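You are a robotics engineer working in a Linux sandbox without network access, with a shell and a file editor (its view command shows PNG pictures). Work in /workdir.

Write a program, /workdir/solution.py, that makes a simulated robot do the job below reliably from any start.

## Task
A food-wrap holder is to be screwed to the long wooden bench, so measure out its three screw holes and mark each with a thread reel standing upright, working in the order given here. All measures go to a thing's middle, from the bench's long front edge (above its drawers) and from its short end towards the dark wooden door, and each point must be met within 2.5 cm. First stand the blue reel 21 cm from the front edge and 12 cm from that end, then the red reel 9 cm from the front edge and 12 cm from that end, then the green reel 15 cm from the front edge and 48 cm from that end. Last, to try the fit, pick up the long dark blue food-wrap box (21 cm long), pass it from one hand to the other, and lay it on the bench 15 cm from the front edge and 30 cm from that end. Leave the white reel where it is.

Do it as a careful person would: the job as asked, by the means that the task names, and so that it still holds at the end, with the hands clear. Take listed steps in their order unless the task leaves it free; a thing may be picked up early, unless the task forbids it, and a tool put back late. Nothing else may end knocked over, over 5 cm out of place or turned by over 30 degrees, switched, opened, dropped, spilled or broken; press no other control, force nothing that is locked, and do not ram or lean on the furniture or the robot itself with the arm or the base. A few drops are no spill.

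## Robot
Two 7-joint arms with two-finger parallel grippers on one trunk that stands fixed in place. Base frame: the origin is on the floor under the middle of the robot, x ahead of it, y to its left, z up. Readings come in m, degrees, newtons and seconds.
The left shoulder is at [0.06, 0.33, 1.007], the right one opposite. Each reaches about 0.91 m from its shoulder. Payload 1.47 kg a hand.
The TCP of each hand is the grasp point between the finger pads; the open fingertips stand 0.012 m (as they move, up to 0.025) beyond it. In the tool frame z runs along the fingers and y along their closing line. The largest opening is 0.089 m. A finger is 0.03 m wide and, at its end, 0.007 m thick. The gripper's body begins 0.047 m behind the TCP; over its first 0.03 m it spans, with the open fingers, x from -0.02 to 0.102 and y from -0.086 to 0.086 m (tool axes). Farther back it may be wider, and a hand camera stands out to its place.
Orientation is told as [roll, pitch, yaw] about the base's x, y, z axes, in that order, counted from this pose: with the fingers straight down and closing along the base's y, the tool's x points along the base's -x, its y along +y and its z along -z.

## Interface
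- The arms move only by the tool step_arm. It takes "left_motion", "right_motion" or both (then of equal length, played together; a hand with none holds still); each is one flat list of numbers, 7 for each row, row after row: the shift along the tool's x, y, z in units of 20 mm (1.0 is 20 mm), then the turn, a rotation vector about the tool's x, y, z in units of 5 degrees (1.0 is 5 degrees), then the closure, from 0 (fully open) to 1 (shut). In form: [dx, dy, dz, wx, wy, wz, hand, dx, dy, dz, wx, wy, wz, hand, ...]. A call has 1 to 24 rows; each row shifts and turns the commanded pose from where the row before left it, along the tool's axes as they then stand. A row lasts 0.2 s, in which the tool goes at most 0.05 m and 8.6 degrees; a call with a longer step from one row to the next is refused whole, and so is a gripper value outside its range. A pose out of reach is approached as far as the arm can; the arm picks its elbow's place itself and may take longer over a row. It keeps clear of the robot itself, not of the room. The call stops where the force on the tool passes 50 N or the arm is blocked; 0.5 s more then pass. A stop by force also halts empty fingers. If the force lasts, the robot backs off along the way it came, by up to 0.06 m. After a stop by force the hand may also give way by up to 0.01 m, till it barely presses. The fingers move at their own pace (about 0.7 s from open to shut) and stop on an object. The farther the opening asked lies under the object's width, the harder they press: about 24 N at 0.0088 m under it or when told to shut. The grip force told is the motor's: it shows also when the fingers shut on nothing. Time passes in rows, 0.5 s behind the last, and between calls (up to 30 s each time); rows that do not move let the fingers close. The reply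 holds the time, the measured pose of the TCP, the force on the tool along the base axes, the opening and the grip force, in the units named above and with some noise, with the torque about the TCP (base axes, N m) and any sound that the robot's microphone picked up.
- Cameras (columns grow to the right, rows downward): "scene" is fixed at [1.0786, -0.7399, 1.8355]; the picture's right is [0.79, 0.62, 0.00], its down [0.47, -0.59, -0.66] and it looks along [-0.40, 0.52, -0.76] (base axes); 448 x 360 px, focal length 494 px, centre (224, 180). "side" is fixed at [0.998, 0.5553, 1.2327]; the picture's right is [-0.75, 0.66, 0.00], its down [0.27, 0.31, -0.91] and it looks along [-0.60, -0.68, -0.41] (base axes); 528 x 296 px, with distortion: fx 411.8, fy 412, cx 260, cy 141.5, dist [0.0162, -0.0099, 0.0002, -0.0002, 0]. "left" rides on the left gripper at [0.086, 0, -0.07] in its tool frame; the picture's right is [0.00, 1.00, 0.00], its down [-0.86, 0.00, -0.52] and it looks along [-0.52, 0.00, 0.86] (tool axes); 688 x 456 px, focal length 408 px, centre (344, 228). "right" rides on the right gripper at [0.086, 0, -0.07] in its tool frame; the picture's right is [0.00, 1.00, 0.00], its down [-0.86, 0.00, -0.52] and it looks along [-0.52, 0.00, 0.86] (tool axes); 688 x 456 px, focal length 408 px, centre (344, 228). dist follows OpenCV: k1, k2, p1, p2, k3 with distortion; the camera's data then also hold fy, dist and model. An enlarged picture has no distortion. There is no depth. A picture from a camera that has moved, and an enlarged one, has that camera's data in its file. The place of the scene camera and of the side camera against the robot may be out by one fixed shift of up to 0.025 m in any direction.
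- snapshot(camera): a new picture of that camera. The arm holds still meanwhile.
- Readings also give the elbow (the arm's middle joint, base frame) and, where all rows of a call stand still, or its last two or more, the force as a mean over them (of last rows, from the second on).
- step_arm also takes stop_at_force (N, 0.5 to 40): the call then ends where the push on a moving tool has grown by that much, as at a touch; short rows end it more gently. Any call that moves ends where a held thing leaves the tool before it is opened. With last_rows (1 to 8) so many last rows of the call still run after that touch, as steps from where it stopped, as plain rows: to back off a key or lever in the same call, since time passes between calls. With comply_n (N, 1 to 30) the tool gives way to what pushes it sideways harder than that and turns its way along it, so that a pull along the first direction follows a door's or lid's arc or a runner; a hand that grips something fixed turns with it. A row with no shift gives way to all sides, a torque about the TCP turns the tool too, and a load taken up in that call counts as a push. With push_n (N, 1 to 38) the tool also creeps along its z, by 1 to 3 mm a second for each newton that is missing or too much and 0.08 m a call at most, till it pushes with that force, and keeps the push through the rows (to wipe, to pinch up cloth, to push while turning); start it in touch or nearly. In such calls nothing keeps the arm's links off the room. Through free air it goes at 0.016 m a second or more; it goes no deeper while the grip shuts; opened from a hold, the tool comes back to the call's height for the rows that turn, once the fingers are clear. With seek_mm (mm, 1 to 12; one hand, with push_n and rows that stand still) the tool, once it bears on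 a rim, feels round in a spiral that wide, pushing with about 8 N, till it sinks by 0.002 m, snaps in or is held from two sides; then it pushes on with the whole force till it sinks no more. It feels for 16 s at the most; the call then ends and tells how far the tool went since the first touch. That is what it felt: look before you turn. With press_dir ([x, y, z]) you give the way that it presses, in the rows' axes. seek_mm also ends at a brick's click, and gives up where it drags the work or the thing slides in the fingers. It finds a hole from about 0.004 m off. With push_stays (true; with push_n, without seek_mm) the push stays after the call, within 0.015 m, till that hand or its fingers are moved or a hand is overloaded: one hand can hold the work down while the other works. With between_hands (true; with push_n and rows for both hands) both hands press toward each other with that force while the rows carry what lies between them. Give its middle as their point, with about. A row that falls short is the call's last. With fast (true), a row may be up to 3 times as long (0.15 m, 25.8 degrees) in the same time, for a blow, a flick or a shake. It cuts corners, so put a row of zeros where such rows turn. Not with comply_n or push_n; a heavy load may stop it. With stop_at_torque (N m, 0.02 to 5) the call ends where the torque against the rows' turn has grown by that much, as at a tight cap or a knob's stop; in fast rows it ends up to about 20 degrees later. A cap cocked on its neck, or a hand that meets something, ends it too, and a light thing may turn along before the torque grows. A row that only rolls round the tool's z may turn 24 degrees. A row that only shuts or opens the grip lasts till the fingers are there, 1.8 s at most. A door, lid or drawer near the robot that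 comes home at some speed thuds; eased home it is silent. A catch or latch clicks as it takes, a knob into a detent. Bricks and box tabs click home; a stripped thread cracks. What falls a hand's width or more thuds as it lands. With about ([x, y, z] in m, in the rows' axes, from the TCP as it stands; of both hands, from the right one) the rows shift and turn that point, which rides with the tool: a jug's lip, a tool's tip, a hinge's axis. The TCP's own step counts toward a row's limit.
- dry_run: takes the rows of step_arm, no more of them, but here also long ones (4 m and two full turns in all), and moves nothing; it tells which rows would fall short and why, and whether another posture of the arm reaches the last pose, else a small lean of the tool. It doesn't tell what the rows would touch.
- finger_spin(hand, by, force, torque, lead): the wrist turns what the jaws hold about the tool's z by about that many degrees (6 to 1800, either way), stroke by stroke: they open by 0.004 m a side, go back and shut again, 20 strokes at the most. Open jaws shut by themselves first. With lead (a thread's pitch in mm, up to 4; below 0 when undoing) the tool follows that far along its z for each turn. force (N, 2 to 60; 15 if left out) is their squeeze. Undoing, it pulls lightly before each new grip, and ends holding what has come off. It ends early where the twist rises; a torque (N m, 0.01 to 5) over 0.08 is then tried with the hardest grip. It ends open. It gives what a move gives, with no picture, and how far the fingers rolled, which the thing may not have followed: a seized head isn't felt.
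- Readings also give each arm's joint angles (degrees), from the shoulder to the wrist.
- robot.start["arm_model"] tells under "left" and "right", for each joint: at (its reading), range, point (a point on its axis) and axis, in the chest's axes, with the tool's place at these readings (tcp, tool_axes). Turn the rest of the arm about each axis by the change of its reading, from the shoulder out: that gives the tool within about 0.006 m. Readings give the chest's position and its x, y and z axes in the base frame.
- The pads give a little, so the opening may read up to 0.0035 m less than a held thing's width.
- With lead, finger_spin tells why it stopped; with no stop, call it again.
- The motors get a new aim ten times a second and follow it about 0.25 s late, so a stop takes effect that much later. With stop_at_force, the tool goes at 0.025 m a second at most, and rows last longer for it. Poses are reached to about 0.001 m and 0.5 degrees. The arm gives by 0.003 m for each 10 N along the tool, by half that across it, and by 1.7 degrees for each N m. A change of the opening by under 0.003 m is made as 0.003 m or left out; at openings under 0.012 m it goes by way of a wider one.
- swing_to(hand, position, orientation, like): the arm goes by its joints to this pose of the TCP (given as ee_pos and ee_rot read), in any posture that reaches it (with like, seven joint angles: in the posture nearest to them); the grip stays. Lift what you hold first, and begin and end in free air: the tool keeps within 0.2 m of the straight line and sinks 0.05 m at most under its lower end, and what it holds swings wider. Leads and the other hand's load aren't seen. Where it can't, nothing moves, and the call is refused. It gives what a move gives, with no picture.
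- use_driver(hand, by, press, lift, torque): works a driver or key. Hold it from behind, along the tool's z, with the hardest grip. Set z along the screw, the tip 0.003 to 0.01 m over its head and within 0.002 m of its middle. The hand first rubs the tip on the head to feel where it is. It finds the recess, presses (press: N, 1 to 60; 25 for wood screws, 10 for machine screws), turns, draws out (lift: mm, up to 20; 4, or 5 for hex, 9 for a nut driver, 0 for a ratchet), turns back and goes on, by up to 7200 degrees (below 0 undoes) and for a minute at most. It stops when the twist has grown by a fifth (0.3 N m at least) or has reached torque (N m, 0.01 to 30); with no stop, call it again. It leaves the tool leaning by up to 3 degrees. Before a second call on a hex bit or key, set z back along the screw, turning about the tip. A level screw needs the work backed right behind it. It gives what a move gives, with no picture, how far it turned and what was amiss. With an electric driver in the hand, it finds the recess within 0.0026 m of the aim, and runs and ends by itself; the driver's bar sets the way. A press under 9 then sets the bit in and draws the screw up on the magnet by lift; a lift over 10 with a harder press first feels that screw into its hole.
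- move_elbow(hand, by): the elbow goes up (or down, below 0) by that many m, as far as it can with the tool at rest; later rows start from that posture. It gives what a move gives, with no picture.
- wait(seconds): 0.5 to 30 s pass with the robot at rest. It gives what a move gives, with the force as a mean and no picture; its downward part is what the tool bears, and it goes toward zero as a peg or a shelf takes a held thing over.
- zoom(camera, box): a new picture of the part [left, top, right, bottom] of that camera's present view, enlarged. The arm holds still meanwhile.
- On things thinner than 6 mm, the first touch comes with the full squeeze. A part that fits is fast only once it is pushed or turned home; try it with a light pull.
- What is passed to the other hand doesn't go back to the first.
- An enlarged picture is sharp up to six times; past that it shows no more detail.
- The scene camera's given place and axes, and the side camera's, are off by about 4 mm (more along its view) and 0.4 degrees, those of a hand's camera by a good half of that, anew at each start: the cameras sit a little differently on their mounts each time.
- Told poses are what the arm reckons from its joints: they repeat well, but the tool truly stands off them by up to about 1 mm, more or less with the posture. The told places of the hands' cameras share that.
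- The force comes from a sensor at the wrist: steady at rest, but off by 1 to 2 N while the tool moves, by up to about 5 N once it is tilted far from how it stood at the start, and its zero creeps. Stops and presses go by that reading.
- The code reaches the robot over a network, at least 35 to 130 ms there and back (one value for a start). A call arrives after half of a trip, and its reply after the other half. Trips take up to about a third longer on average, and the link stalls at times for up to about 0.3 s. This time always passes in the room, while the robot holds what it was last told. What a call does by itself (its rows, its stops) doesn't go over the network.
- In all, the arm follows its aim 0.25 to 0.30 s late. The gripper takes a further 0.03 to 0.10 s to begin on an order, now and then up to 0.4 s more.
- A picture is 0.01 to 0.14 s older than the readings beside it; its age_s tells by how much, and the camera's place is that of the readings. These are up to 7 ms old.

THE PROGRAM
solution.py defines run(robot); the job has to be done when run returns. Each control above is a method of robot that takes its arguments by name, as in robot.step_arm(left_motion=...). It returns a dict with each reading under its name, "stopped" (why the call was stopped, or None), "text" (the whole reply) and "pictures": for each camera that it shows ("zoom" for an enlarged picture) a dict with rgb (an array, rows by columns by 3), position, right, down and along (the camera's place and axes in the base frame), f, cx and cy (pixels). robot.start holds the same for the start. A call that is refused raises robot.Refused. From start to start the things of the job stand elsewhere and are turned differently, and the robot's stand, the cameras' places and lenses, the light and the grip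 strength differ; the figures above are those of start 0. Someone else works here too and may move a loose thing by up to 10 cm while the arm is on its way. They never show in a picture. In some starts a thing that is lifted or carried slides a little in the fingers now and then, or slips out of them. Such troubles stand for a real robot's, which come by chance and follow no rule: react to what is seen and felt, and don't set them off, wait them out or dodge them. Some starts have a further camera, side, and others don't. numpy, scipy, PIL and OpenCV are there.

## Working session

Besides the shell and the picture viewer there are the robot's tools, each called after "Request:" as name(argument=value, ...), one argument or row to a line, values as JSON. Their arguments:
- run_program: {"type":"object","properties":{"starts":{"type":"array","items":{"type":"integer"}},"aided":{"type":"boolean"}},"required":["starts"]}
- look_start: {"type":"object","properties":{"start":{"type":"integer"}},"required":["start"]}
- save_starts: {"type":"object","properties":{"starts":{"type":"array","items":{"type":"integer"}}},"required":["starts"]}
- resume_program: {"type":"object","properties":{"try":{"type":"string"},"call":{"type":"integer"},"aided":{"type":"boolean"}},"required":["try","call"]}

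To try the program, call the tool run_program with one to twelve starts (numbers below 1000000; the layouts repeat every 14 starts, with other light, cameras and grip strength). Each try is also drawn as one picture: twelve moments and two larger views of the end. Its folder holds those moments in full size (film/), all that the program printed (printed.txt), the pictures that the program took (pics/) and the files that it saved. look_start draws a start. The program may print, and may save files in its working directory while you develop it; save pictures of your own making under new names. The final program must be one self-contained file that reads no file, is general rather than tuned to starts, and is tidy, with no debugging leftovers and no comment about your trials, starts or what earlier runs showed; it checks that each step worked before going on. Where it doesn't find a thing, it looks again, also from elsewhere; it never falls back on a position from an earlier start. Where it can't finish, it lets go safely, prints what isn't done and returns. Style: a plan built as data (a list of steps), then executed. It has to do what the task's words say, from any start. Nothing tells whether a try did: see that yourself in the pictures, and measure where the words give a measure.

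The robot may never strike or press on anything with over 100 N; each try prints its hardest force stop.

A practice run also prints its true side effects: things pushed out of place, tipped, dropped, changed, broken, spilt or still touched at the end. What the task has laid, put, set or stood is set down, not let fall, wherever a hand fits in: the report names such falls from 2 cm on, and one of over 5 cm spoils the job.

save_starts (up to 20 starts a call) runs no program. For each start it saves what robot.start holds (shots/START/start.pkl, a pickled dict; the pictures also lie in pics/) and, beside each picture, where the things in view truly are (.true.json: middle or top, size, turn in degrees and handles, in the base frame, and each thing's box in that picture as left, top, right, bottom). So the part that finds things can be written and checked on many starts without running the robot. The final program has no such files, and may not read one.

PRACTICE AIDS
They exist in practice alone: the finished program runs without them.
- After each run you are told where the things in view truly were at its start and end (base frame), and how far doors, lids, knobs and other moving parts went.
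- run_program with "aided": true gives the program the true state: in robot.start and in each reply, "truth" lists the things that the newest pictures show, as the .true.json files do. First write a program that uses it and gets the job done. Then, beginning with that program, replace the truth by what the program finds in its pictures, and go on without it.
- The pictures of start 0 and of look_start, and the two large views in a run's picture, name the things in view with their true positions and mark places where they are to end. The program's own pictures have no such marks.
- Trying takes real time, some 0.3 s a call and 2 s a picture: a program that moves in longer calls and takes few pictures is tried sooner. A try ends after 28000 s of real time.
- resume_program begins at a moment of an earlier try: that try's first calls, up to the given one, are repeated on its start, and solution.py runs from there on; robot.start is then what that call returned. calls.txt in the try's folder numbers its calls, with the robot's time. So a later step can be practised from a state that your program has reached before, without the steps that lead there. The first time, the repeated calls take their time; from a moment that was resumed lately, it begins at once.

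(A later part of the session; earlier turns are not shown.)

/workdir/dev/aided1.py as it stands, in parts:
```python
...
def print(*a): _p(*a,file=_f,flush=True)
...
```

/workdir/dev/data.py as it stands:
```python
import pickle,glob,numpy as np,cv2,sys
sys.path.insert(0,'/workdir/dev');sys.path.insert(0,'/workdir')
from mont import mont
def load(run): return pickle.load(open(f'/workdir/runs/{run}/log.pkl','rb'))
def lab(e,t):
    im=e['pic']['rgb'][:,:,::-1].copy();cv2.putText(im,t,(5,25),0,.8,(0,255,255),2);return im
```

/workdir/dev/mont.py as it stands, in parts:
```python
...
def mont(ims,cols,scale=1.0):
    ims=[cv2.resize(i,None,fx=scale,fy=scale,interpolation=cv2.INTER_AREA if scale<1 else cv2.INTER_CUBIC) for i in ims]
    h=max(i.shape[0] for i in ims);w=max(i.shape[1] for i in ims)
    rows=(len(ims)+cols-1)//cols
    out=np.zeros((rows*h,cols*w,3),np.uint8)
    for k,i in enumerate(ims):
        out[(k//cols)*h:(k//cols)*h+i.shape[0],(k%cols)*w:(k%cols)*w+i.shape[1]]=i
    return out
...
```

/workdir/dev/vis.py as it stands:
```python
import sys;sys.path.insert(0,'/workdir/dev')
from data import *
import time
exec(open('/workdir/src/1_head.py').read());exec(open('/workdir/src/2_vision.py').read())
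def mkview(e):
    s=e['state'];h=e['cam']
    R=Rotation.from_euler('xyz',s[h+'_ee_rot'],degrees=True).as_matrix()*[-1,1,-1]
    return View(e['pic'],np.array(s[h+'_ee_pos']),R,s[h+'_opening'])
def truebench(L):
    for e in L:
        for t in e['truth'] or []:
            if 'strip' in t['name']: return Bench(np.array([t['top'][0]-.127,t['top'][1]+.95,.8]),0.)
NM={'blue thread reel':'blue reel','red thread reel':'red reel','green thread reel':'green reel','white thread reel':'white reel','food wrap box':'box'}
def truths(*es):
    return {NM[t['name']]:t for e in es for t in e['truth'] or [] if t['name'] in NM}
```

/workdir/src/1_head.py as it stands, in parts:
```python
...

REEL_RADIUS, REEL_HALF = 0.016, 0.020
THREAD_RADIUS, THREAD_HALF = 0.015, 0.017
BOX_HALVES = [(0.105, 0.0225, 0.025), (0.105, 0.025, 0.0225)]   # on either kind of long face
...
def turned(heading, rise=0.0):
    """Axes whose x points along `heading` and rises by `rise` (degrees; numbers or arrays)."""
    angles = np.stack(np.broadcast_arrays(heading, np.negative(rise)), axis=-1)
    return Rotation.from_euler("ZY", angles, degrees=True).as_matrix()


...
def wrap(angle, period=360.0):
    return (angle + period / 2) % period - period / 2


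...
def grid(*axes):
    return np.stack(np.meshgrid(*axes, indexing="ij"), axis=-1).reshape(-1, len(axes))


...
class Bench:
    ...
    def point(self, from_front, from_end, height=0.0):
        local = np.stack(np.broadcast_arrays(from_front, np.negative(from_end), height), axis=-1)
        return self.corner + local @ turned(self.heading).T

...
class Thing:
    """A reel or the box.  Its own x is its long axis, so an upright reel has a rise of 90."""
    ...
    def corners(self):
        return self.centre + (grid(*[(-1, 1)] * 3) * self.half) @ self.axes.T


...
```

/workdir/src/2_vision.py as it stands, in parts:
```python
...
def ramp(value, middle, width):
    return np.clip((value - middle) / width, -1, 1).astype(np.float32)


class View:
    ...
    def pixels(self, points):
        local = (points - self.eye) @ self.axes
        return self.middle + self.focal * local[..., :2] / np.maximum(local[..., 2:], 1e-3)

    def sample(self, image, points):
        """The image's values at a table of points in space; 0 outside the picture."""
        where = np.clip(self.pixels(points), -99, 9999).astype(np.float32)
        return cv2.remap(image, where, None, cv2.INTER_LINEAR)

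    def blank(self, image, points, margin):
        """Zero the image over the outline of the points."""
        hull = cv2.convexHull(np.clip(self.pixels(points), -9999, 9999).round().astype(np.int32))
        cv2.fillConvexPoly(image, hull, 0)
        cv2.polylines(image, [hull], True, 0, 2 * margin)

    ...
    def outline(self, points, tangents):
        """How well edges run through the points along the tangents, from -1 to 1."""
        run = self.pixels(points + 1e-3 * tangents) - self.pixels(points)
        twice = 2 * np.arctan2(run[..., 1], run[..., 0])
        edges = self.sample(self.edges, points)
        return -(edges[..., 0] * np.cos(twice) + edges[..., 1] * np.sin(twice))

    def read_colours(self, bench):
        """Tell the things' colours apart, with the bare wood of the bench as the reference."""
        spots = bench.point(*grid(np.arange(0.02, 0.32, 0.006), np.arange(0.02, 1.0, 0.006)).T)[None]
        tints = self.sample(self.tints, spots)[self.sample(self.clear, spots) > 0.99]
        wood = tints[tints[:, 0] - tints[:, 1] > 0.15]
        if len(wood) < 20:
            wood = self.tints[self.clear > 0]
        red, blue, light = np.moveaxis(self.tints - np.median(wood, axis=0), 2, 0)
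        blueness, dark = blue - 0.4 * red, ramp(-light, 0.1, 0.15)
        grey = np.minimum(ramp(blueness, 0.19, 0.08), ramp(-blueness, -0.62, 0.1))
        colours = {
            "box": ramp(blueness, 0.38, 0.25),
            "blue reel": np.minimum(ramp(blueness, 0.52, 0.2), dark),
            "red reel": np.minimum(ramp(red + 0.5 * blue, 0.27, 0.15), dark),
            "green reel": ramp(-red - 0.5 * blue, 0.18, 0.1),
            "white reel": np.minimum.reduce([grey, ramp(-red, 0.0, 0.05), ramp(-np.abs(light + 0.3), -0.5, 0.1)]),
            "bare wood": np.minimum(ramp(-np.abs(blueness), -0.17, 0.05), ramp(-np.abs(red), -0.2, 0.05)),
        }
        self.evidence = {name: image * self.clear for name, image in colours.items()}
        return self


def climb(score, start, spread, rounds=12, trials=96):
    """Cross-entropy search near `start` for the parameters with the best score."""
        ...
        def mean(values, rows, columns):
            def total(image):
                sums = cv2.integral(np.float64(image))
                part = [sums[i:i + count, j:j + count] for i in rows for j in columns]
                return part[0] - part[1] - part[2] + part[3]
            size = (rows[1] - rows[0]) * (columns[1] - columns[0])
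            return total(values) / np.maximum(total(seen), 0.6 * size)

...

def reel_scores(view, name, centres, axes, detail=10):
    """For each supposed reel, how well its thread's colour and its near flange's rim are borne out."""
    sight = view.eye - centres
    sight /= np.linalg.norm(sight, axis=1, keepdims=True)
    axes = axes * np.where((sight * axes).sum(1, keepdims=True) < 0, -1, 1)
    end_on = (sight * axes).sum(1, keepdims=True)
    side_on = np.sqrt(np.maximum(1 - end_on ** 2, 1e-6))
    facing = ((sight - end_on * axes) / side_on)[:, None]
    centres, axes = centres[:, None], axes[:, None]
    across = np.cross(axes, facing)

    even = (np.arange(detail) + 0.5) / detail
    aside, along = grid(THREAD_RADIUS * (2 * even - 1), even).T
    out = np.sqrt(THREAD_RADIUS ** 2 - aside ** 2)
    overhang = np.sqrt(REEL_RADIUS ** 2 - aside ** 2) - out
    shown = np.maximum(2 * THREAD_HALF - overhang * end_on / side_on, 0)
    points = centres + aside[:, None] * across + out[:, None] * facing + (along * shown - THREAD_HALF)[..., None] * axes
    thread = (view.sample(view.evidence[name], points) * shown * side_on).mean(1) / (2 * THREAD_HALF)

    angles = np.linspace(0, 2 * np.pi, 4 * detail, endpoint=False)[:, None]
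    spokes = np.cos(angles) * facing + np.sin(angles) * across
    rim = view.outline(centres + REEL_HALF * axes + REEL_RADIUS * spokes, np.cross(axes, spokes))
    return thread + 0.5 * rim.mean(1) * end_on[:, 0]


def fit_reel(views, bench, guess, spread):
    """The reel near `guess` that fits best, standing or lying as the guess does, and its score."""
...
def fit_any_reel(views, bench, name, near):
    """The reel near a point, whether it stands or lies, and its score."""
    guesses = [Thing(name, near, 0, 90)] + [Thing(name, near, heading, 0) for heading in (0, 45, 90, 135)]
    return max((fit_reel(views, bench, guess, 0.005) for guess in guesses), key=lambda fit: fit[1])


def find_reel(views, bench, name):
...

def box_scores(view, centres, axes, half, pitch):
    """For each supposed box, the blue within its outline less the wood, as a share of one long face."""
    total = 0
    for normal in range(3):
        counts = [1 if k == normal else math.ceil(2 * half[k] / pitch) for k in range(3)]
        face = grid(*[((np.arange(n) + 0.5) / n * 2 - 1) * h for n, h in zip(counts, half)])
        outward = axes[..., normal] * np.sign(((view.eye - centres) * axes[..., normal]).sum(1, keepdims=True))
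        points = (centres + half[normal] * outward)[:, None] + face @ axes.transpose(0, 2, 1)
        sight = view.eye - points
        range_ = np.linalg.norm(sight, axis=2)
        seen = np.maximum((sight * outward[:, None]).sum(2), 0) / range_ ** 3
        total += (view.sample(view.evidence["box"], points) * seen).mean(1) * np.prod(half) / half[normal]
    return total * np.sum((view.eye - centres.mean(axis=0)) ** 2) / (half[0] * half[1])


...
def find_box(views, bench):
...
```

View /workdir/dev/a.png

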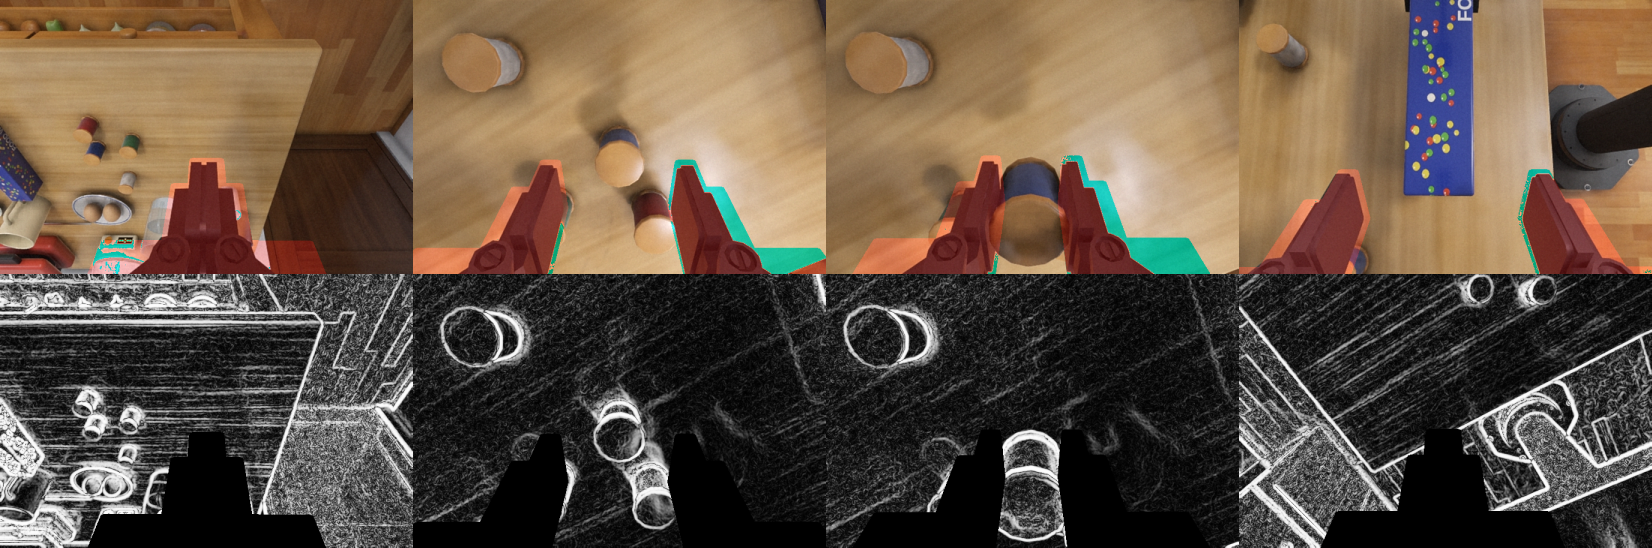

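```bash
cd /workdir/dev; cat > t_things.py <<'E'
from vis import *
np.set_printoptions(precision=1,suppress=True)
pat=sys.argv[1] if len(sys.argv)>1 else '005_*'
R={}
t0=time.time();n=0
for run in sorted(glob.glob('/workdir/runs/'+pat)):
    L=load(run.split('/')[-1]);B=truebench(L);last={}
    for i,e in enumerate(L):
        if e['tag']=='survey' and e['cam']=='left':
            n+=1
            T=truths(e,L[i+1]);T.setdefault('white reel',dict(centre=B.point(.29,.34,.02),tilt=0,yaw=0))
            vs=[mkview(x).read_colours(B) for x in(e,L[i+1])]
            box,q=find_box(vs,B)
            if 'box' in T:
                d=(box.centre-T['box']['centre'])*1e3;da=wrap(box.heading-T['box']['yaw'],180)
                R.setdefault('box',[]).append([*d[:2],q,da])
                if np.abs(d).max()>7 or abs(da)>2:print(run[-7:],i,'box',d,round(da,1),round(q,2),box.half,T['box']['tilt'])
            for v in vs:
                for k in v.evidence:
                    if 'reel' in k: v.blank(v.evidence[k],box.corners(),3)
            for nm in('blue reel','red reel','green reel','white reel'):
                r,q=find_reel(vs,B,nm);last[nm]=r
                if nm not in T: print(run[-7:],i,nm,'no truth',q);continue
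                d=(r.centre-T[nm]['centre'])*1e3
                R.setdefault(nm,[]).append([*d[:2],q,0])
                if np.abs(d).max()>7 or r.upright!=(T[nm]['tilt']<45) or not r.upright:print(run[-7:],i,nm,d,round(q,2),r.rise,round(r.heading),T[nm]['tilt'],T[nm]['yaw'])
        if e['tag']=='pregrasp':
            T=truths(e);p=np.array(e['state']['left_ee_pos'])
            nm=min(T,key=lambda k:np.linalg.norm(p[:2]-T[k]['centre'][:2]))
            v=mkview(e).read_colours(B);r,q=fit_any_reel([v],B,nm,last[nm].centre)
            d=(r.centre-T[nm]['centre'])*1e3;R.setdefault('hover',[]).append([*d[:2],q,0])
            if np.abs(d).max()>5 or not r.upright or q<.35:print(run[-7:],i,'hover',nm,d,round(q,2),r.rise)
for k,v in R.items():
    v=np.array(v);print(k,len(v),'mean',v[:,:2].mean(0),'sd',v[:,:2].std(0),'q',np.round(np.percentile(v[:,2],[0,5,50,100]),2).tolist(),'ang',np.abs(v[:,3]).max().round(1))
print((time.time()-t0)/n)
E
python3 t_things.py
```

```text
_start0 3 white reel [138.2  47.2  -5. ] 0.67 0 98 0 0
_start0 5 hover blue reel [-1.1 -1.9  0. ] 0.21 90
_start0 10 white reel [138.6  46.8  -5. ] 0.72 0 95 0 0
_start0 17 white reel [138.8  47.3  -5. ] 0.71 0 97 0 0
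_start0 19 hover green reel [-1.1 -2.   0. ] 0.2 90
_start0 24 green reel [ 1.4 -2.1  0. ] 0.59 0 67 90 161.0
_start0 24 white reel [138.9  47.2  -5. ] 0.71 0 96 0 0
_start0 35 box [ 16.9  -0.2 -16. ] 7.5 1.0 (0.105, 0.0225, 0.025) 9
_start0 35 green reel [ 1.4 -1.9  0. ] 0.5 0 69 90 161.0
_start1 3 white reel [129.2  47.9  -5. ] 0.68 0 98 0 0
_start1 5 hover blue reel [0.2 2.5 0. ] 0.15 90
_start1 10 white reel [128.9  49.2  -5. ] 0.7 0 102 0 0
_start1 17 white reel [130.8  47.9  -5. ] 0.74 0 96 0 0
_start1 19 hover green reel [-0.1  2.   0. ] 0.16 90
_start1 24 white reel [130.9  48.   -5. ] 0.75 0 95 0 0
_start1 35 white reel [ 111.2 -151.4   -5. ] 0.63 0 58 0 0
start10 3 white reel [ 84.8 -91.    0. ] 0.55 90 0 0 0
start10 5 hover blue reel [-0.5  3.5  0. ] 0.21 90
start10 10 white reel [ 106.3 -151.9   -5. ] 0.55 0 49 0 0
start10 17 white reel [ 106.6 -153.4   -5. ] 0.55 0 47 0 0
start10 24 white reel [ 106.4 -152.6   -5. ] 0.55 0 48 0 0
start10 26 hover green reel [-0.5  2.8  0. ] 0.15 90
start10 31 white reel [ 110.9 -152.    -5. ] 0.58 0 64 0 0
start10 42 white reel [ 79.7 -95.1  -5. ] 0.55 0 108 0 0
start11 3 white reel [148.7  60.7  -5. ] 0.93 0 102 0 0
start11 5 hover blue reel [ 0.  -2.5  0. ] 0.16 90
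start11 10 white reel [131.5  52.1  -5. ] 0.91 0 105 0 0
start11 17 white reel [147.7  58.3  -5. ] 0.95 0 101 0 0
start11 19 hover green reel [ 0.3 -2.7  0. ] 0.15 90
start11 24 white reel [146.1  58.8  -5. ] 0.95 0 102 0 0
start11 35 white reel [145.3  57.   -5. ] 0.92 0 105 0 0
start13 3 white reel [ 84.1 -89.8   0. ] 0.55 90 0 0 0
start13 5 hover blue reel [1.1 1.5 0. ] 0.23 90
start13 10 white reel [ 83.9 -89.5   0. ] 0.57 90 0 0 0
start13 17 white reel [ 83.9 -90.    0. ] 0.57 90 0 0 0
start13 19 hover green reel [0.8 1.7 0. ] 0.23 90
start13 24 white reel [ 84.6 -89.7   0. ] 0.56 90 0 0 0
start13 35 white reel [ 83.1 -89.3   0. ] 0.54 90 0 0 0
_start2 3 white reel [ 84.6 -85.7   0. ] 0.59 90 0 0 0
_start2 5 hover blue reel [ 2.2 -0.5  0. ] 0.19 90
_start2 10 white reel [ 81.7 -87.6   0. ] 0.58 90 0 0 0
_start2 17 white reel [143.3  44.8  -5. ] 0.62 0 83 0 0
_start2 19 hover green reel [ 2.5 -0.1  0. ] 0.15 90
_start2 24 white reel [144.   41.6  -5. ] 0.62 0 73 0 0
_start2 27 white reel [141.9  41.4  -5. ] 0.62 0 73 0 0
_start2 38 white reel [ 84.9 -85.6   0. ] 0.58 90 0 0 0
_start3 3 white reel [130.1  50.9  -5. ] 0.85 0 107 0 0
_start3 5 hover blue reel [-1.   1.6  0. ] 0.13 90
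_start3 10 blue reel [ -32.7 -506.7    5. ] 0.09 90 0 90 174.0
_start3 10 white reel [130.4  51.3  -5. ] 0.86 0 106 0 0
_start3 17 blue reel [ -32.8 -506.7    5. ] 0.08 90 0 90 174.0
_start3 17 white reel [129.7  51.1  -5. ] 0.87 0 105 0 0
_start3 19 hover green reel [-0.7  1.3  0. ] 0.13 90
_start3 24 blue reel [ -32.8 -506.7    5. ] 0.09 90 0 90 174.0
_start3 24 white reel [129.5  51.3  -5. ] 0.88 0 106 0 0
_start3 26 hover green reel [-0.5  1.8  0. ] 0.12 90
_start3 31 blue reel [ -32.8 -506.9    5. ] 0.08 90 0 90 174.0
_start3 31 white reel [128.4  50.6  -5. ] 0.88 0 106 0 0
_start3 42 blue reel [-43.7 -57.7   0. ] 0.16 0 29 90 174.0
_start3 42 white reel [128.   50.9  -5. ] 0.81 0 107 0 0
_start5 3 white reel [ 78.  -86.5   0. ] 0.53 90 0 0 0
_start5 5 hover blue reel [ 0.2 -2.8  0. ] 0.19 90
_start5 10 white reel [ 79.4 -87.2   0. ] 0.53 90 0 0 0
_start5 17 white reel [ 79.2 -86.2   0. ] 0.54 90 0 0 0
_start5 19 hover green reel [ 0.3 -2.7  0. ] 0.18 90
_start5 24 white reel [ 79.3 -86.3   0. ] 0.53 90 0 0 0
_start5 35 white reel [ 79.4 -87.2   0. ] 0.5 90 0 0 0
_start6 3 box [ 4.5 -4.9  0. ] -3.6 0.41 (0.105, 0.0225, 0.025) 0
_start6 3 white reel [131.1  46.6  -5. ] 0.85 0 100 0 0
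_start6 5 hover blue reel [-0.5  2.3  0. ] 0.21 90
_start6 10 box [ 3.8 -4.6  0. ] -3.3 0.41 (0.105, 0.0225, 0.025) 0
_start6 10 white reel [130.8  46.8  -5. ] 0.87 0 99 0 0
_start6 17 box [ 4.9 -4.8  0. ] -3.6 0.4 (0.105, 0.0225, 0.025) 0
_start6 17 white reel [132.2  46.3  -5. ] 0.89 0 96 0 0
_start6 19 hover green reel [-0.5  2.   0. ] 0.19 90
_start6 24 box [ 4.6 -5.1  0. ] -3.6 0.4 (0.105, 0.0225, 0.025) 0
_start6 24 white reel [127.2  48.2  -5. ] 0.86 0 106 0 0
_start6 35 white reel [132.2  46.4  -5. ] 0.88 0 97 0 0
_start7 3 box [ 0.6 -1.7  0. ] -3.1 0.46 (0.105, 0.0225, 0.025) 0
_start7 3 white reel [ 80.8 -87.6   0. ] 0.5 90 0 0 0
_start7 5 hover blue reel [-0.1  0.   0. ] 0.2 90
_start7 10 box [ 0.8 -1.4  0. ] -3.0 0.46 (0.105, 0.0225, 0.025) 0
_start7 10 white reel [ 82.1 -91.1   0. ] 0.52 90 0 0 0
_start7 17 box [ 1.  -0.8  0. ] -2.8 0.47 (0.105, 0.0225, 0.025) 0
_start7 17 red reel [-1.7 -1.4  0. ] 0.45 0 64 90 -29.0
_start7 17 white reel [122.1  49.4  -5. ] 0.59 0 103 0 0
_start7 19 hover green reel [-0.2 -0.5  0. ] 0.15 90
_start7 24 box [ 0.7 -1.4  0. ] -3.0 0.47 (0.105, 0.0225, 0.025) 0
_start7 24 red reel [-1.7 -1.5  0. ] 0.45 0 64 90 -29.0
_start7 24 white reel [121.7  50.3  -5. ] 0.59 0 108 0 0
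_start7 35 red reel [-1.8 -2.3  0. ] 0.45 0 66 90 -23.0
_start8 3 white reel [141.9  50.4  -5. ] 0.9 0 100 0 0
_start8 5 hover blue reel [ 1.9 -1.7  0. ] 0.17 90
_start8 10 white reel [136.7  51.1  -5. ] 0.86 0 109 0 0
_start8 17 white reel [138.2  51.1  -5. ] 0.87 0 109 0 0
_start8 19 hover green reel [ 2.  -1.4  0. ] 0.13 90
_start8 24 white reel [139.4  50.5  -5. ] 0.88 0 105 0 0
_start8 35 white reel [137.9  50.6  -5. ] 0.79 0 111 0 0
_start9 3 white reel [139.4  47.5  -5. ] 0.84 0 87 0 0
_start9 5 hover blue reel [1.  0.6 0. ] 0.13 90
_start9 10 white reel [137.5  49.   -5. ] 0.84 0 89 0 0
_start9 17 white reel [136.4  49.2  -5. ] 0.86 0 90 0 0
_start9 19 hover green reel [0.6 0.5 0. ] 0.1 90
_start9 24 white reel [134.1  49.7  -5. ] 0.82 0 97 0 0
_start9 35 white reel [138.   46.9  -5. ] 0.79 0 85 0 0
box 63 mean [ 0.  -1.3] sd [3.5 2.3] q [0.32, 0.32, 0.4, 1.13] ang 7.5
blue reel 63 mean [ -2.2 -33.5] sd [ 10.  123.5] q [0.08, 0.09, 0.26, 0.53] ang 0.0
red reel 63 mean [ 0.5 -0.7] sd [1.7 1.4] q [0.27, 0.28, 0.31, 0.7] ang 0.0
green reel 63 mean [ 0.3 -0.9] sd [1.7 2.1] q [0.33, 0.36, 0.46, 0.59] ang 0.0
white reel 63 mean [114.4  -5.3] sd [31.8 73.9] q [0.5, 0.53, 0.7, 0.95] ang 0.0
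hover 38 mean [0.1 0.5] sd [1. 2.] q [0.1, 0.12, 0.2, 0.62] ang 0.0
2.7726307520790705
```

```bash
cd /workdir/dev; cat > t_geo.py <<'E'
from vis import *
import vis
H=[]
for run in sorted(glob.glob('/workdir/runs/005_*'))[:8]:
    L=load(run.split('/')[-1]);B=truebench(L)
    for e in L:
        if e['tag'] in('pregrasp','released'):
            T=truths(e);p=np.array(e['state']['left_ee_pos'])
            if not T: continue
            nm=min(T,key=lambda k:np.linalg.norm(p[:2]-T[k]['centre'][:2]))
            if np.linalg.norm(p[:2]-T[nm]['centre'][:2])<.02 and T[nm]['tilt']<3: H.append((e['tag'],mkview(e).read_colours(B),B,Thing(nm,np.array(T[nm]['centre']),0,90)))
def ev(tag,**k):
    old={a:getattr(vis,a) for a in k}
    for a,b in k.items():setattr(vis,a,b)
    q=[fit_reel([v],B,t,.002)[1] for g,v,B,t in H if g==tag]
    for a,b in old.items():setattr(vis,a,b)
    return np.round(np.percentile(q,[0,50]),2).tolist()
for R in(.0145,.015,.0155,.016,.0165,.017):
    print(R,[(round(R-d,4),ev('pregrasp',REEL_RADIUS=R,THREAD_RADIUS=R-d)) for d in(.0005,.001,.002)])
L=load('005_start3');B=truebench(L);e=L[10];v=mkview(e).read_colours(B);ims=[e['pic']['rgb'][:,:,::-1]]
for k in('blue reel','white reel','bare wood'): ims.append(cv2.cvtColor(((v.evidence[k]+1)*127).astype(np.uint8),cv2.COLOR_GRAY2BGR))
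cv2.imwrite('/workdir/dev/a.png',mont(ims,2,1))
E
python3 t_geo.py
```

```text
0.0145 [(0.014, [-0.01, 0.12]), (0.0135, [0.02, 0.16]), (0.0125, [0.06, 0.21])]
0.015 [(0.0145, [0.06, 0.17]), (0.014, [0.08, 0.2]), (0.013, [0.12, 0.27])]
0.0155 [(0.015, [0.11, 0.18]), (0.0145, [0.13, 0.21]), (0.0135, [0.16, 0.28])]
0.016 [(0.0155, [0.09, 0.18]), (0.015, [0.12, 0.2]), (0.014, [0.16, 0.27])]
0.0165 [(0.016, [0.01, 0.1]), (0.0155, [0.03, 0.13]), (0.0145, [0.08, 0.18])]
0.017 [(0.0165, [-0.04, 0.01]), (0.016, [-0.02, 0.04]), (0.015, [0.03, 0.11])]
```

View /workdir/dev/a.png

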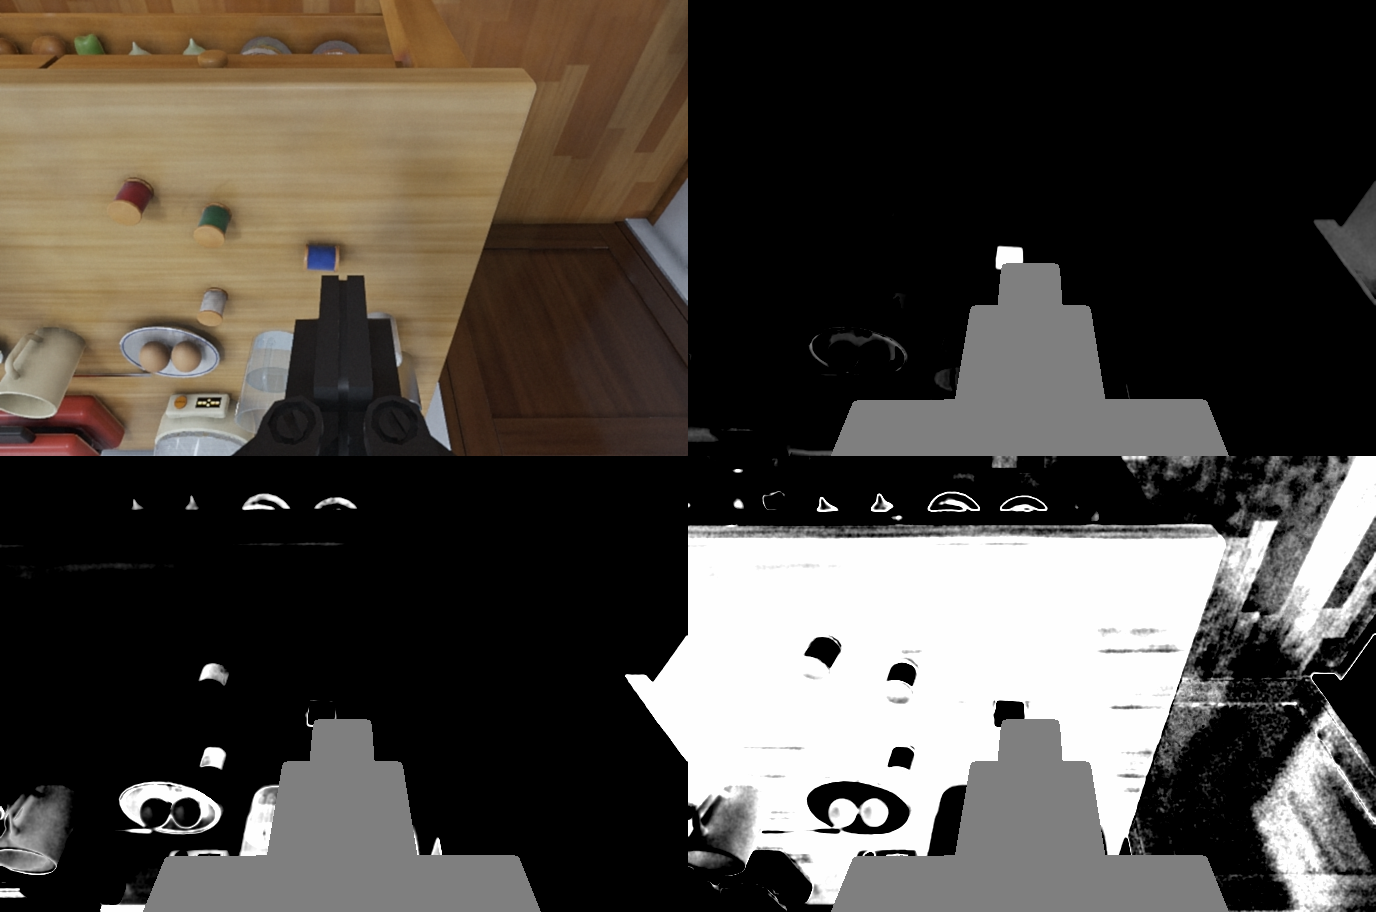

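```bash
cd /workdir/dev; python3 - <<'E'
from vis import *
import vis
H=[]
for run in sorted(glob.glob('/workdir/runs/005_*'))[:8]:
    L=load(run.split('/')[-1]);B=truebench(L)
    for e in L:
        if e['tag'] in('pregrasp','released','survey'):
            T=truths(e);p=np.array(e['state']['left_ee_pos'])
            for nm,t in T.items():
                if 'reel' in nm and 'white' not in nm and t['tilt']<3 and (np.linalg.norm(p[:2]-t['centre'][:2])<.02 if e['tag']!='survey' else e is L[3]): H.append((e['tag'],mkview(e).read_colours(B),B,Thing(nm,np.array(t['centre']),0,90)))
vis.REEL_RADIUS=.0157
def ev(tag,**k):
    for a,b in k.items():setattr(vis,a,b)
    q=[fit_reel([v],B,t,.002)[1] for g,v,B,t in H if g==tag]
    return np.round(np.percentile(q,[0,50]),2).tolist()
for r in(.012,.0125,.013,.0135,.014):
    for h in(.015,.016,.017):
        print(r,h,[ev(tag,THREAD_RADIUS=r,THREAD_HALF=h) for tag in('pregrasp','released','survey')])
ims=[]
for g,v,B,t in [x for x in H if x[0]=='pregrasp'][:12]:
    u=v.pixels(t.centre).astype(int);sl=np.s_[u[1]-70:u[1]+70,u[0]-60:u[0]+60]
    T=v.tints[sl];im=np.exp(np.dstack([T[...,1]+T[...,2],T[...,2],T[...,0]+T[...,2]]))-8
    ims.append(np.vstack([im.clip(0,255).astype(np.uint8),cv2.cvtColor(((v.evidence[t.name][sl]+1)*127).astype(np.uint8),8),cv2.cvtColor((np.linalg.norm(v.edges[sl],axis=2)*255).astype(np.uint8),8)]))
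cv2.imwrite('a.png',mont(ims,12,1.1))
E
```

```text
0.012 0.015 [[0.24, 0.39], [0.18, 0.69], [0.77, 0.84]]
0.012 0.016 [[0.23, 0.38], [0.16, 0.7], [0.74, 0.82]]
0.012 0.017 [[0.22, 0.37], [0.16, 0.69], [0.68, 0.79]]
0.0125 0.015 [[0.22, 0.38], [0.17, 0.67], [0.74, 0.83]]
0.0125 0.016 [[0.22, 0.37], [0.16, 0.67], [0.7, 0.81]]
0.0125 0.017 [[0.21, 0.35], [0.15, 0.65], [0.64, 0.79]]
0.013 0.015 [[0.21, 0.36], [0.16, 0.65], [0.7, 0.82]]
0.013 0.016 [[0.2, 0.34], [0.15, 0.63], [0.65, 0.8]]
0.013 0.017 [[0.2, 0.33], [0.14, 0.59], [0.59, 0.74]]
0.0135 0.015 [[0.19, 0.33], [0.14, 0.59], [0.65, 0.79]]
0.0135 0.016 [[0.19, 0.31], [0.13, 0.55], [0.59, 0.76]]
0.0135 0.017 [[0.18, 0.29], [0.12, 0.54], [0.54, 0.69]]
0.014 0.015 [[0.17, 0.29], [0.11, 0.5], [0.59, 0.74]]
0.014 0.016 [[0.17, 0.27], [0.1, 0.48], [0.53, 0.7]]
0.014 0.017 [[0.16, 0.26], [0.09, 0.47], [0.48, 0.64]]
```

View /workdir/dev/a.png

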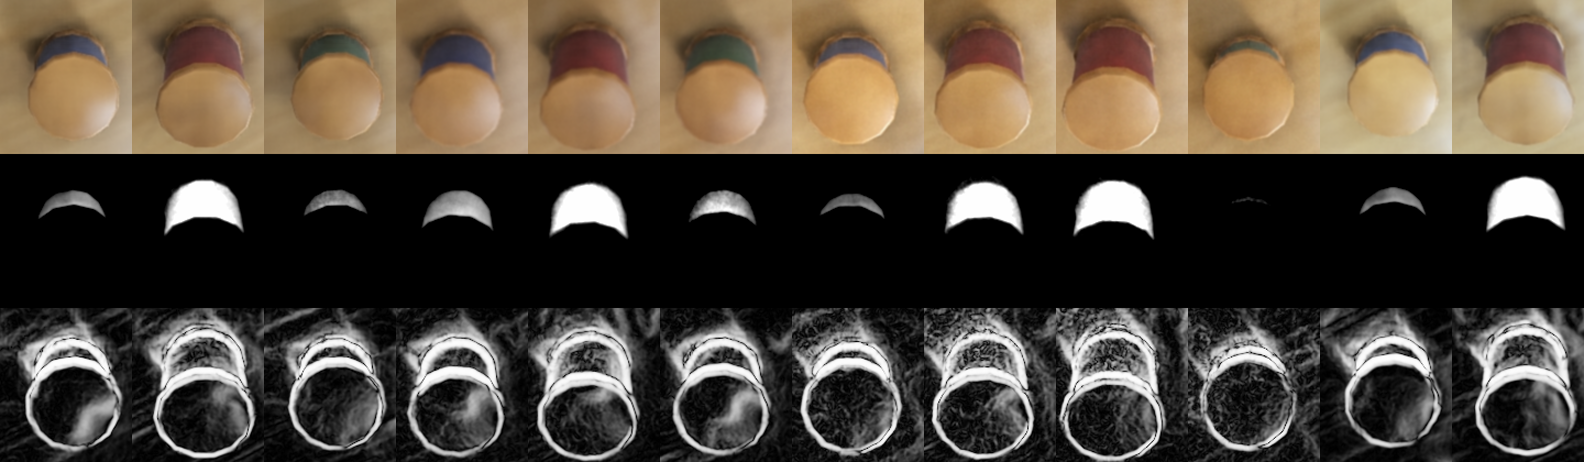

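```bash
cd /workdir; python3 - <<'E'
import re
p='src/1_head.py';s=open(p).read()
s=s.replace("REEL_RADIUS, REEL_HALF = 0.016, 0.020\nTHREAD_RADIUS, THREAD_HALF = 0.015, 0.017","REEL_RADIUS, REEL_HALF = 0.0157, 0.020\nTHREAD_RADIUS, THREAD_HALF = 0.0135, 0.0155")
open(p,'w').write(s)
p='src/2_vision.py';s=open(p).read()
a=s.index('def reel_scores');b=s.index('def box_scores')
s=s[:a]+'''def reel_scores(view, name, centres, axes):
    """For each supposed reel, how well its thread's colour and its near flange's rim are borne out."""
    sight = view.eye - centres
    sight /= np.linalg.norm(sight, axis=1, keepdims=True)
    axes = axes * np.where((sight * axes).sum(1, keepdims=True) < 0, -1, 1)
    end_on = (sight * axes).sum(1, keepdims=True)
    side_on = np.sqrt(np.maximum(1 - end_on ** 2, 1e-6))
    facing = ((sight - end_on * axes) / side_on)[:, None]
    centres, axes = centres[:, None], axes[:, None]
    across = np.cross(axes, facing)

    even = np.arange(0.05, 1, 0.1)
    aside, along = grid(THREAD_RADIUS * (2 * even - 1), even).T
    out = np.sqrt(THREAD_RADIUS ** 2 - aside ** 2)
    overhang = np.sqrt(REEL_RADIUS ** 2 - aside ** 2) - out
    shown = np.maximum(2 * THREAD_HALF - overhang * end_on / side_on, 0)
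    points = centres + aside[:, None] * across + out[:, None] * facing + (along * shown - THREAD_HALF)[..., None] * axes
    weight = shown / (2 * THREAD_HALF) * side_on * np.minimum(side_on / 0.55, 1) ** 2     # colour fades at a graze
    thread = (view.sample(view.evidence[name], points) * weight).mean(1)

    angles = np.linspace(0, 2 * np.pi, 40, endpoint=False)[:, None]
    spokes = np.cos(angles) * facing + np.sin(angles) * across
    rim = view.outline(centres + REEL_HALF * axes + REEL_RADIUS * spokes, np.cross(axes, spokes))
    return thread + 0.7 * rim.mean(1) * end_on[:, 0]


def lone_patch(view, name, spots):
    """For each spot, how much of the reel's colour is on it and not round about it."""
    angles = np.linspace(0, 2 * np.pi, 16, endpoint=False)[:, None]
    ring = np.cos(angles) * view.axes[:, 0] + np.sin(angles) * view.axes[:, 1]
    colour = np.maximum(view.evidence[name], 0)
    within, around = (view.sample(colour, spots[:, None] + radius * ring).mean(1) for radius in (0.007, 0.032))
    return within - 1.5 * around


def share_of_views(views, spots):
    """How many views' worth of sight there is of each spot; at least one."""
    return np.maximum(sum(view.sample(view.clear, spots[:, None])[:, 0] for view in views), 1)


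def fit_reel(views, bench, guess, spread):
    """The reel near `guess` that fits best, standing or lying as the guess does, and its score."""
    height = bench.top + (REEL_HALF if guess.upright else REEL_RADIUS)

    def score(tried):
        centres = np.c_[tried[:, :2], np.full(len(tried), height)]
        axes = turned(tried[:, 2], guess.rise)[..., 0]
        return sum(reel_scores(view, guess.name, centres, axes) for view in views)

    start = [*guess.centre[:2], guess.heading]
    (x, y, heading), quality = climb(score, start, [spread, spread, 0 if guess.upright else 15])
    reel = replace(guess, centre=np.array([x, y, height]), heading=heading)
    return reel, quality / share_of_views(views, reel.centre[None])[0]


def fit_any_reel(views, bench, name, near):
    """The reel near a point, whether it stands or lies, and its score."""
    guesses = [Thing(name, near, 0, 90)] + [Thing(name, near, heading, 0) for heading in (0, 45, 90, 135)]
    return max((fit_reel(views, bench, guess, 0.006) for guess in guesses), key=lambda fit: fit[1])


def find_reel(views, bench, name):
    """The best of the likeliest places for a reel of that colour, and its score."""
    spots = bench.point(*grid(np.arange(0.01, 0.42, 0.005), np.arange(0.01, 0.95, 0.005)).T, 0.018)
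    patches = sum(lone_patch(view, name, spots) for view in views) / share_of_views(views, spots)
    fits = [(None, 0.0)]
    enough = max(0.08, 0.4 * patches.max())
    while patches.max() > enough and len(fits) <= 4:
        near, patch = spots[patches.argmax()], patches.max()
        reel, quality = fit_any_reel(views, bench, name, near)
        fits.append((reel, min(quality, 2 * patch)))
        patches[np.linalg.norm(spots - near, axis=1) < 0.03] = -1
    return max(fits, key=lambda fit: fit[1])


'''+s[b:]
s=s.replace('''"blue reel": np.minimum(ramp(blueness, 0.52, 0.2), dark),''','''"blue reel": np.minimum(ramp(blueness, 0.47, 0.15), dark),''')
s=s.replace('''        grey = np.minimum(ramp(blueness, 0.19, 0.08), ramp(-blueness, -0.62, 0.1))
''','''        redness = red + 0.5 * blue
        grey = np.minimum(ramp(-np.abs(blueness - 0.38), -0.2, 0.08), ramp(-np.abs(redness), -0.12, 0.05))
''')
s=s.replace("ramp(red + 0.5 * blue, 0.27, 0.15)","ramp(redness, 0.27, 0.15)").replace("ramp(-red - 0.5 * blue, 0.18, 0.1)","ramp(-redness, 0.16, 0.1)")
s=s.replace("np.minimum.reduce([grey, ramp(-red, 0.0, 0.05), ramp(-np.abs(light + 0.3), -0.5, 0.1)])","np.minimum(grey, ramp(-np.abs(light + 0.3), -0.5, 0.1))")
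open(p,'w').write(s)
p='dev/t_things.py';s=open(p).read()
s=s.replace("v.blank(v.evidence[k],box.corners(),3)","v.blank(v.evidence[k],replace(box,half=tuple(np.add(box.half,.006))).corners(),1)")
s=s.replace("                if nm not in T","""                if r is None: print(run[-7:],i,nm,'NONE');continue
                for v in vs:v.evidence[nm+'x']=v.evidence[nm].copy();v.blank(v.evidence[nm+'x'],r.corners(),3)
                R.setdefault(nm+' absent',[]).append([0,0,find_reel(vs,B,nm+'x')[1],0])
                if nm not in T""").replace("q<.35","q<.3").replace("or abs(da)>2","or abs(da)>4").replace("if 'reel' in k","if k.endswith('reel')")
open(p,'w').write(s)
E
cd dev; python3 t_things.py
```

```text
_start0 3 white reel [ 114.3 -149.     0. ] 1.17 90 0 0 0
_start0 10 white reel [ 113.  -151.4   -4.3] 1.19 0 56 0 0
_start0 17 white reel [ 113.1 -151.1   -4.3] 0.64 0 58 0 0
_start0 24 green reel [ 0.2 -2.3  0.7] 0.81 0 68 90 161.0
_start0 24 white reel [ 113.2 -151.6   -4.3] 0.68 0 56 0 0
_start0 35 box [ 16.9  -0.2 -16. ] 7.5 1.0 (0.105, 0.0225, 0.025) 9
_start0 35 green reel [ 1.3 -3.7  0.7] 0.62 0 62 90 161.0
start10 3 white reel [ 113.1 -150.9    0. ] 1.09 90 0 0 0
start10 10 white reel [ 114.5 -151.8    0. ] 1.15 90 0 0 0
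start10 17 white reel [ 107.7 -151.7   -4.3] 1.22 0 56 0 0
start10 24 white reel [ 114.8 -151.8    0. ] 1.16 90 0 0 0
start10 31 white reel [ 113.4 -151.     0. ] 1.01 90 0 0 0
start10 42 white reel [ 114.3 -151.6    0. ] 1.15 90 0 0 0
start13 3 white reel [ 107.3 -609.6   -4.3] 0.67 0 70 0 0
start13 10 white reel [ 84.  -88.8   0. ] 0.65 90 0 0 0
start13 17 white reel [ 107.2 -609.7   -4.3] 0.7 0 70 0 0
start13 24 white reel [ 107.  -610.    -4.3] 0.67 0 69 0 0
start13 35 white reel [  99.5 -616.9   -4.3] 0.77 0 43 0 0
_start2 3 white reel [ 112.1 -146.8    0. ] 0.99 90 0 0 0
_start2 10 white reel [ 110.2 -149.4   -4.3] 0.93 0 52 0 0
_start2 17 white reel [ 79.7 -86.5   0. ] 0.69 90 0 0 0
_start2 24 white reel [ 79.7 -85.    0. ] 0.7 90 0 0 0
_start2 27 white reel [ 79.1 -88.7   0. ] 0.7 90 0 0 0
_start2 38 white reel [ 119.  -149.8    0. ] 0.69 90 0 0 0
_start3 10 blue reel [ 0.8 -0.7  0.7] 1.04 0 79 90 174.0
_start3 17 blue reel [0.1 0.1 0.7] 1.08 0 80 90 174.0
_start3 24 blue reel [0.1 0.1 0.7] 1.04 0 82 90 174.0
_start3 31 blue reel [-0.2 -0.2  0.7] 1.01 0 79 90 174.0
_start3 42 blue reel [-11.2 -18.7   0.7] 0.15 0 43 90 174.0
_start5 3 white reel [ 78.7 -85.7   0. ] 0.62 90 0 0 0
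_start5 10 white reel [ 80.  -86.1   0. ] 0.62 90 0 0 0
_start5 17 white reel [ 80.4 -85.1   0. ] 0.63 90 0 0 0
_start5 24 white reel [ 80.1 -85.    0. ] 0.63 90 0 0 0
_start5 35 white reel [ 80.8 -87.5   0. ] 0.58 90 0 0 0
_start6 3 white reel [ 114.3 -151.6    0. ] 1.1 90 0 0 0
_start6 24 white reel [ 112.3 -150.2    0. ] 1.13 90 0 0 0
_start7 17 red reel [-2.1 -0.7  0.7] 1.22 0 65 90 -29.0
_start7 24 red reel [-1.8 -0.5  0.7] 1.21 0 65 90 -29.0
_start7 35 red reel [-2.5 -1.2  0.7] 1.16 0 65 90 -23.0
_start9 35 white reel [136.3  47.5  -4.3] 0.83 0 90 0 0
box 63 mean [ 0.  -1.3] sd [3.5 2.3] q [0.32, 0.32, 0.4, 1.13] ang 7.5
blue reel absent 63 mean [0. 0.] sd [0. 0.] q [0.0, 0.0, 0.0, 0.22] ang 0.0
blue reel 63 mean [ 0.6 -0.7] sd [2.7 2.6] q [0.15, 0.68, 0.89, 1.08] ang 0.0
red reel absent 63 mean [0. 0.] sd [0. 0.] q [0.0, 0.0, 0.0, 0.0] ang 0.0
red reel 63 mean [ 0.1 -0.6] sd [1.8 1.3] q [0.69, 0.73, 0.85, 1.22] ang 0.0
green reel absent 63 mean [0. 0.] sd [0. 0.] q [0.0, 0.0, 0.0, 0.0] ang 0.0
green reel 63 mean [-0.1 -0.6] sd [1.8 1.7] q [0.54, 0.58, 0.75, 0.91] ang 0.0
white reel absent 63 mean [0. 0.] sd [0. 0.] q [0.53, 0.58, 0.69, 1.05] ang 0.0
white reel 63 mean [ 47.4 -86.4] sd [ 52.3 151. ] q [0.58, 0.63, 0.81, 1.22] ang 0.0
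hover 38 mean [0.2 0.4] sd [1.1 2. ] q [0.43, 0.45, 0.5, 0.84] ang 0.0
3.7470636632707386
```

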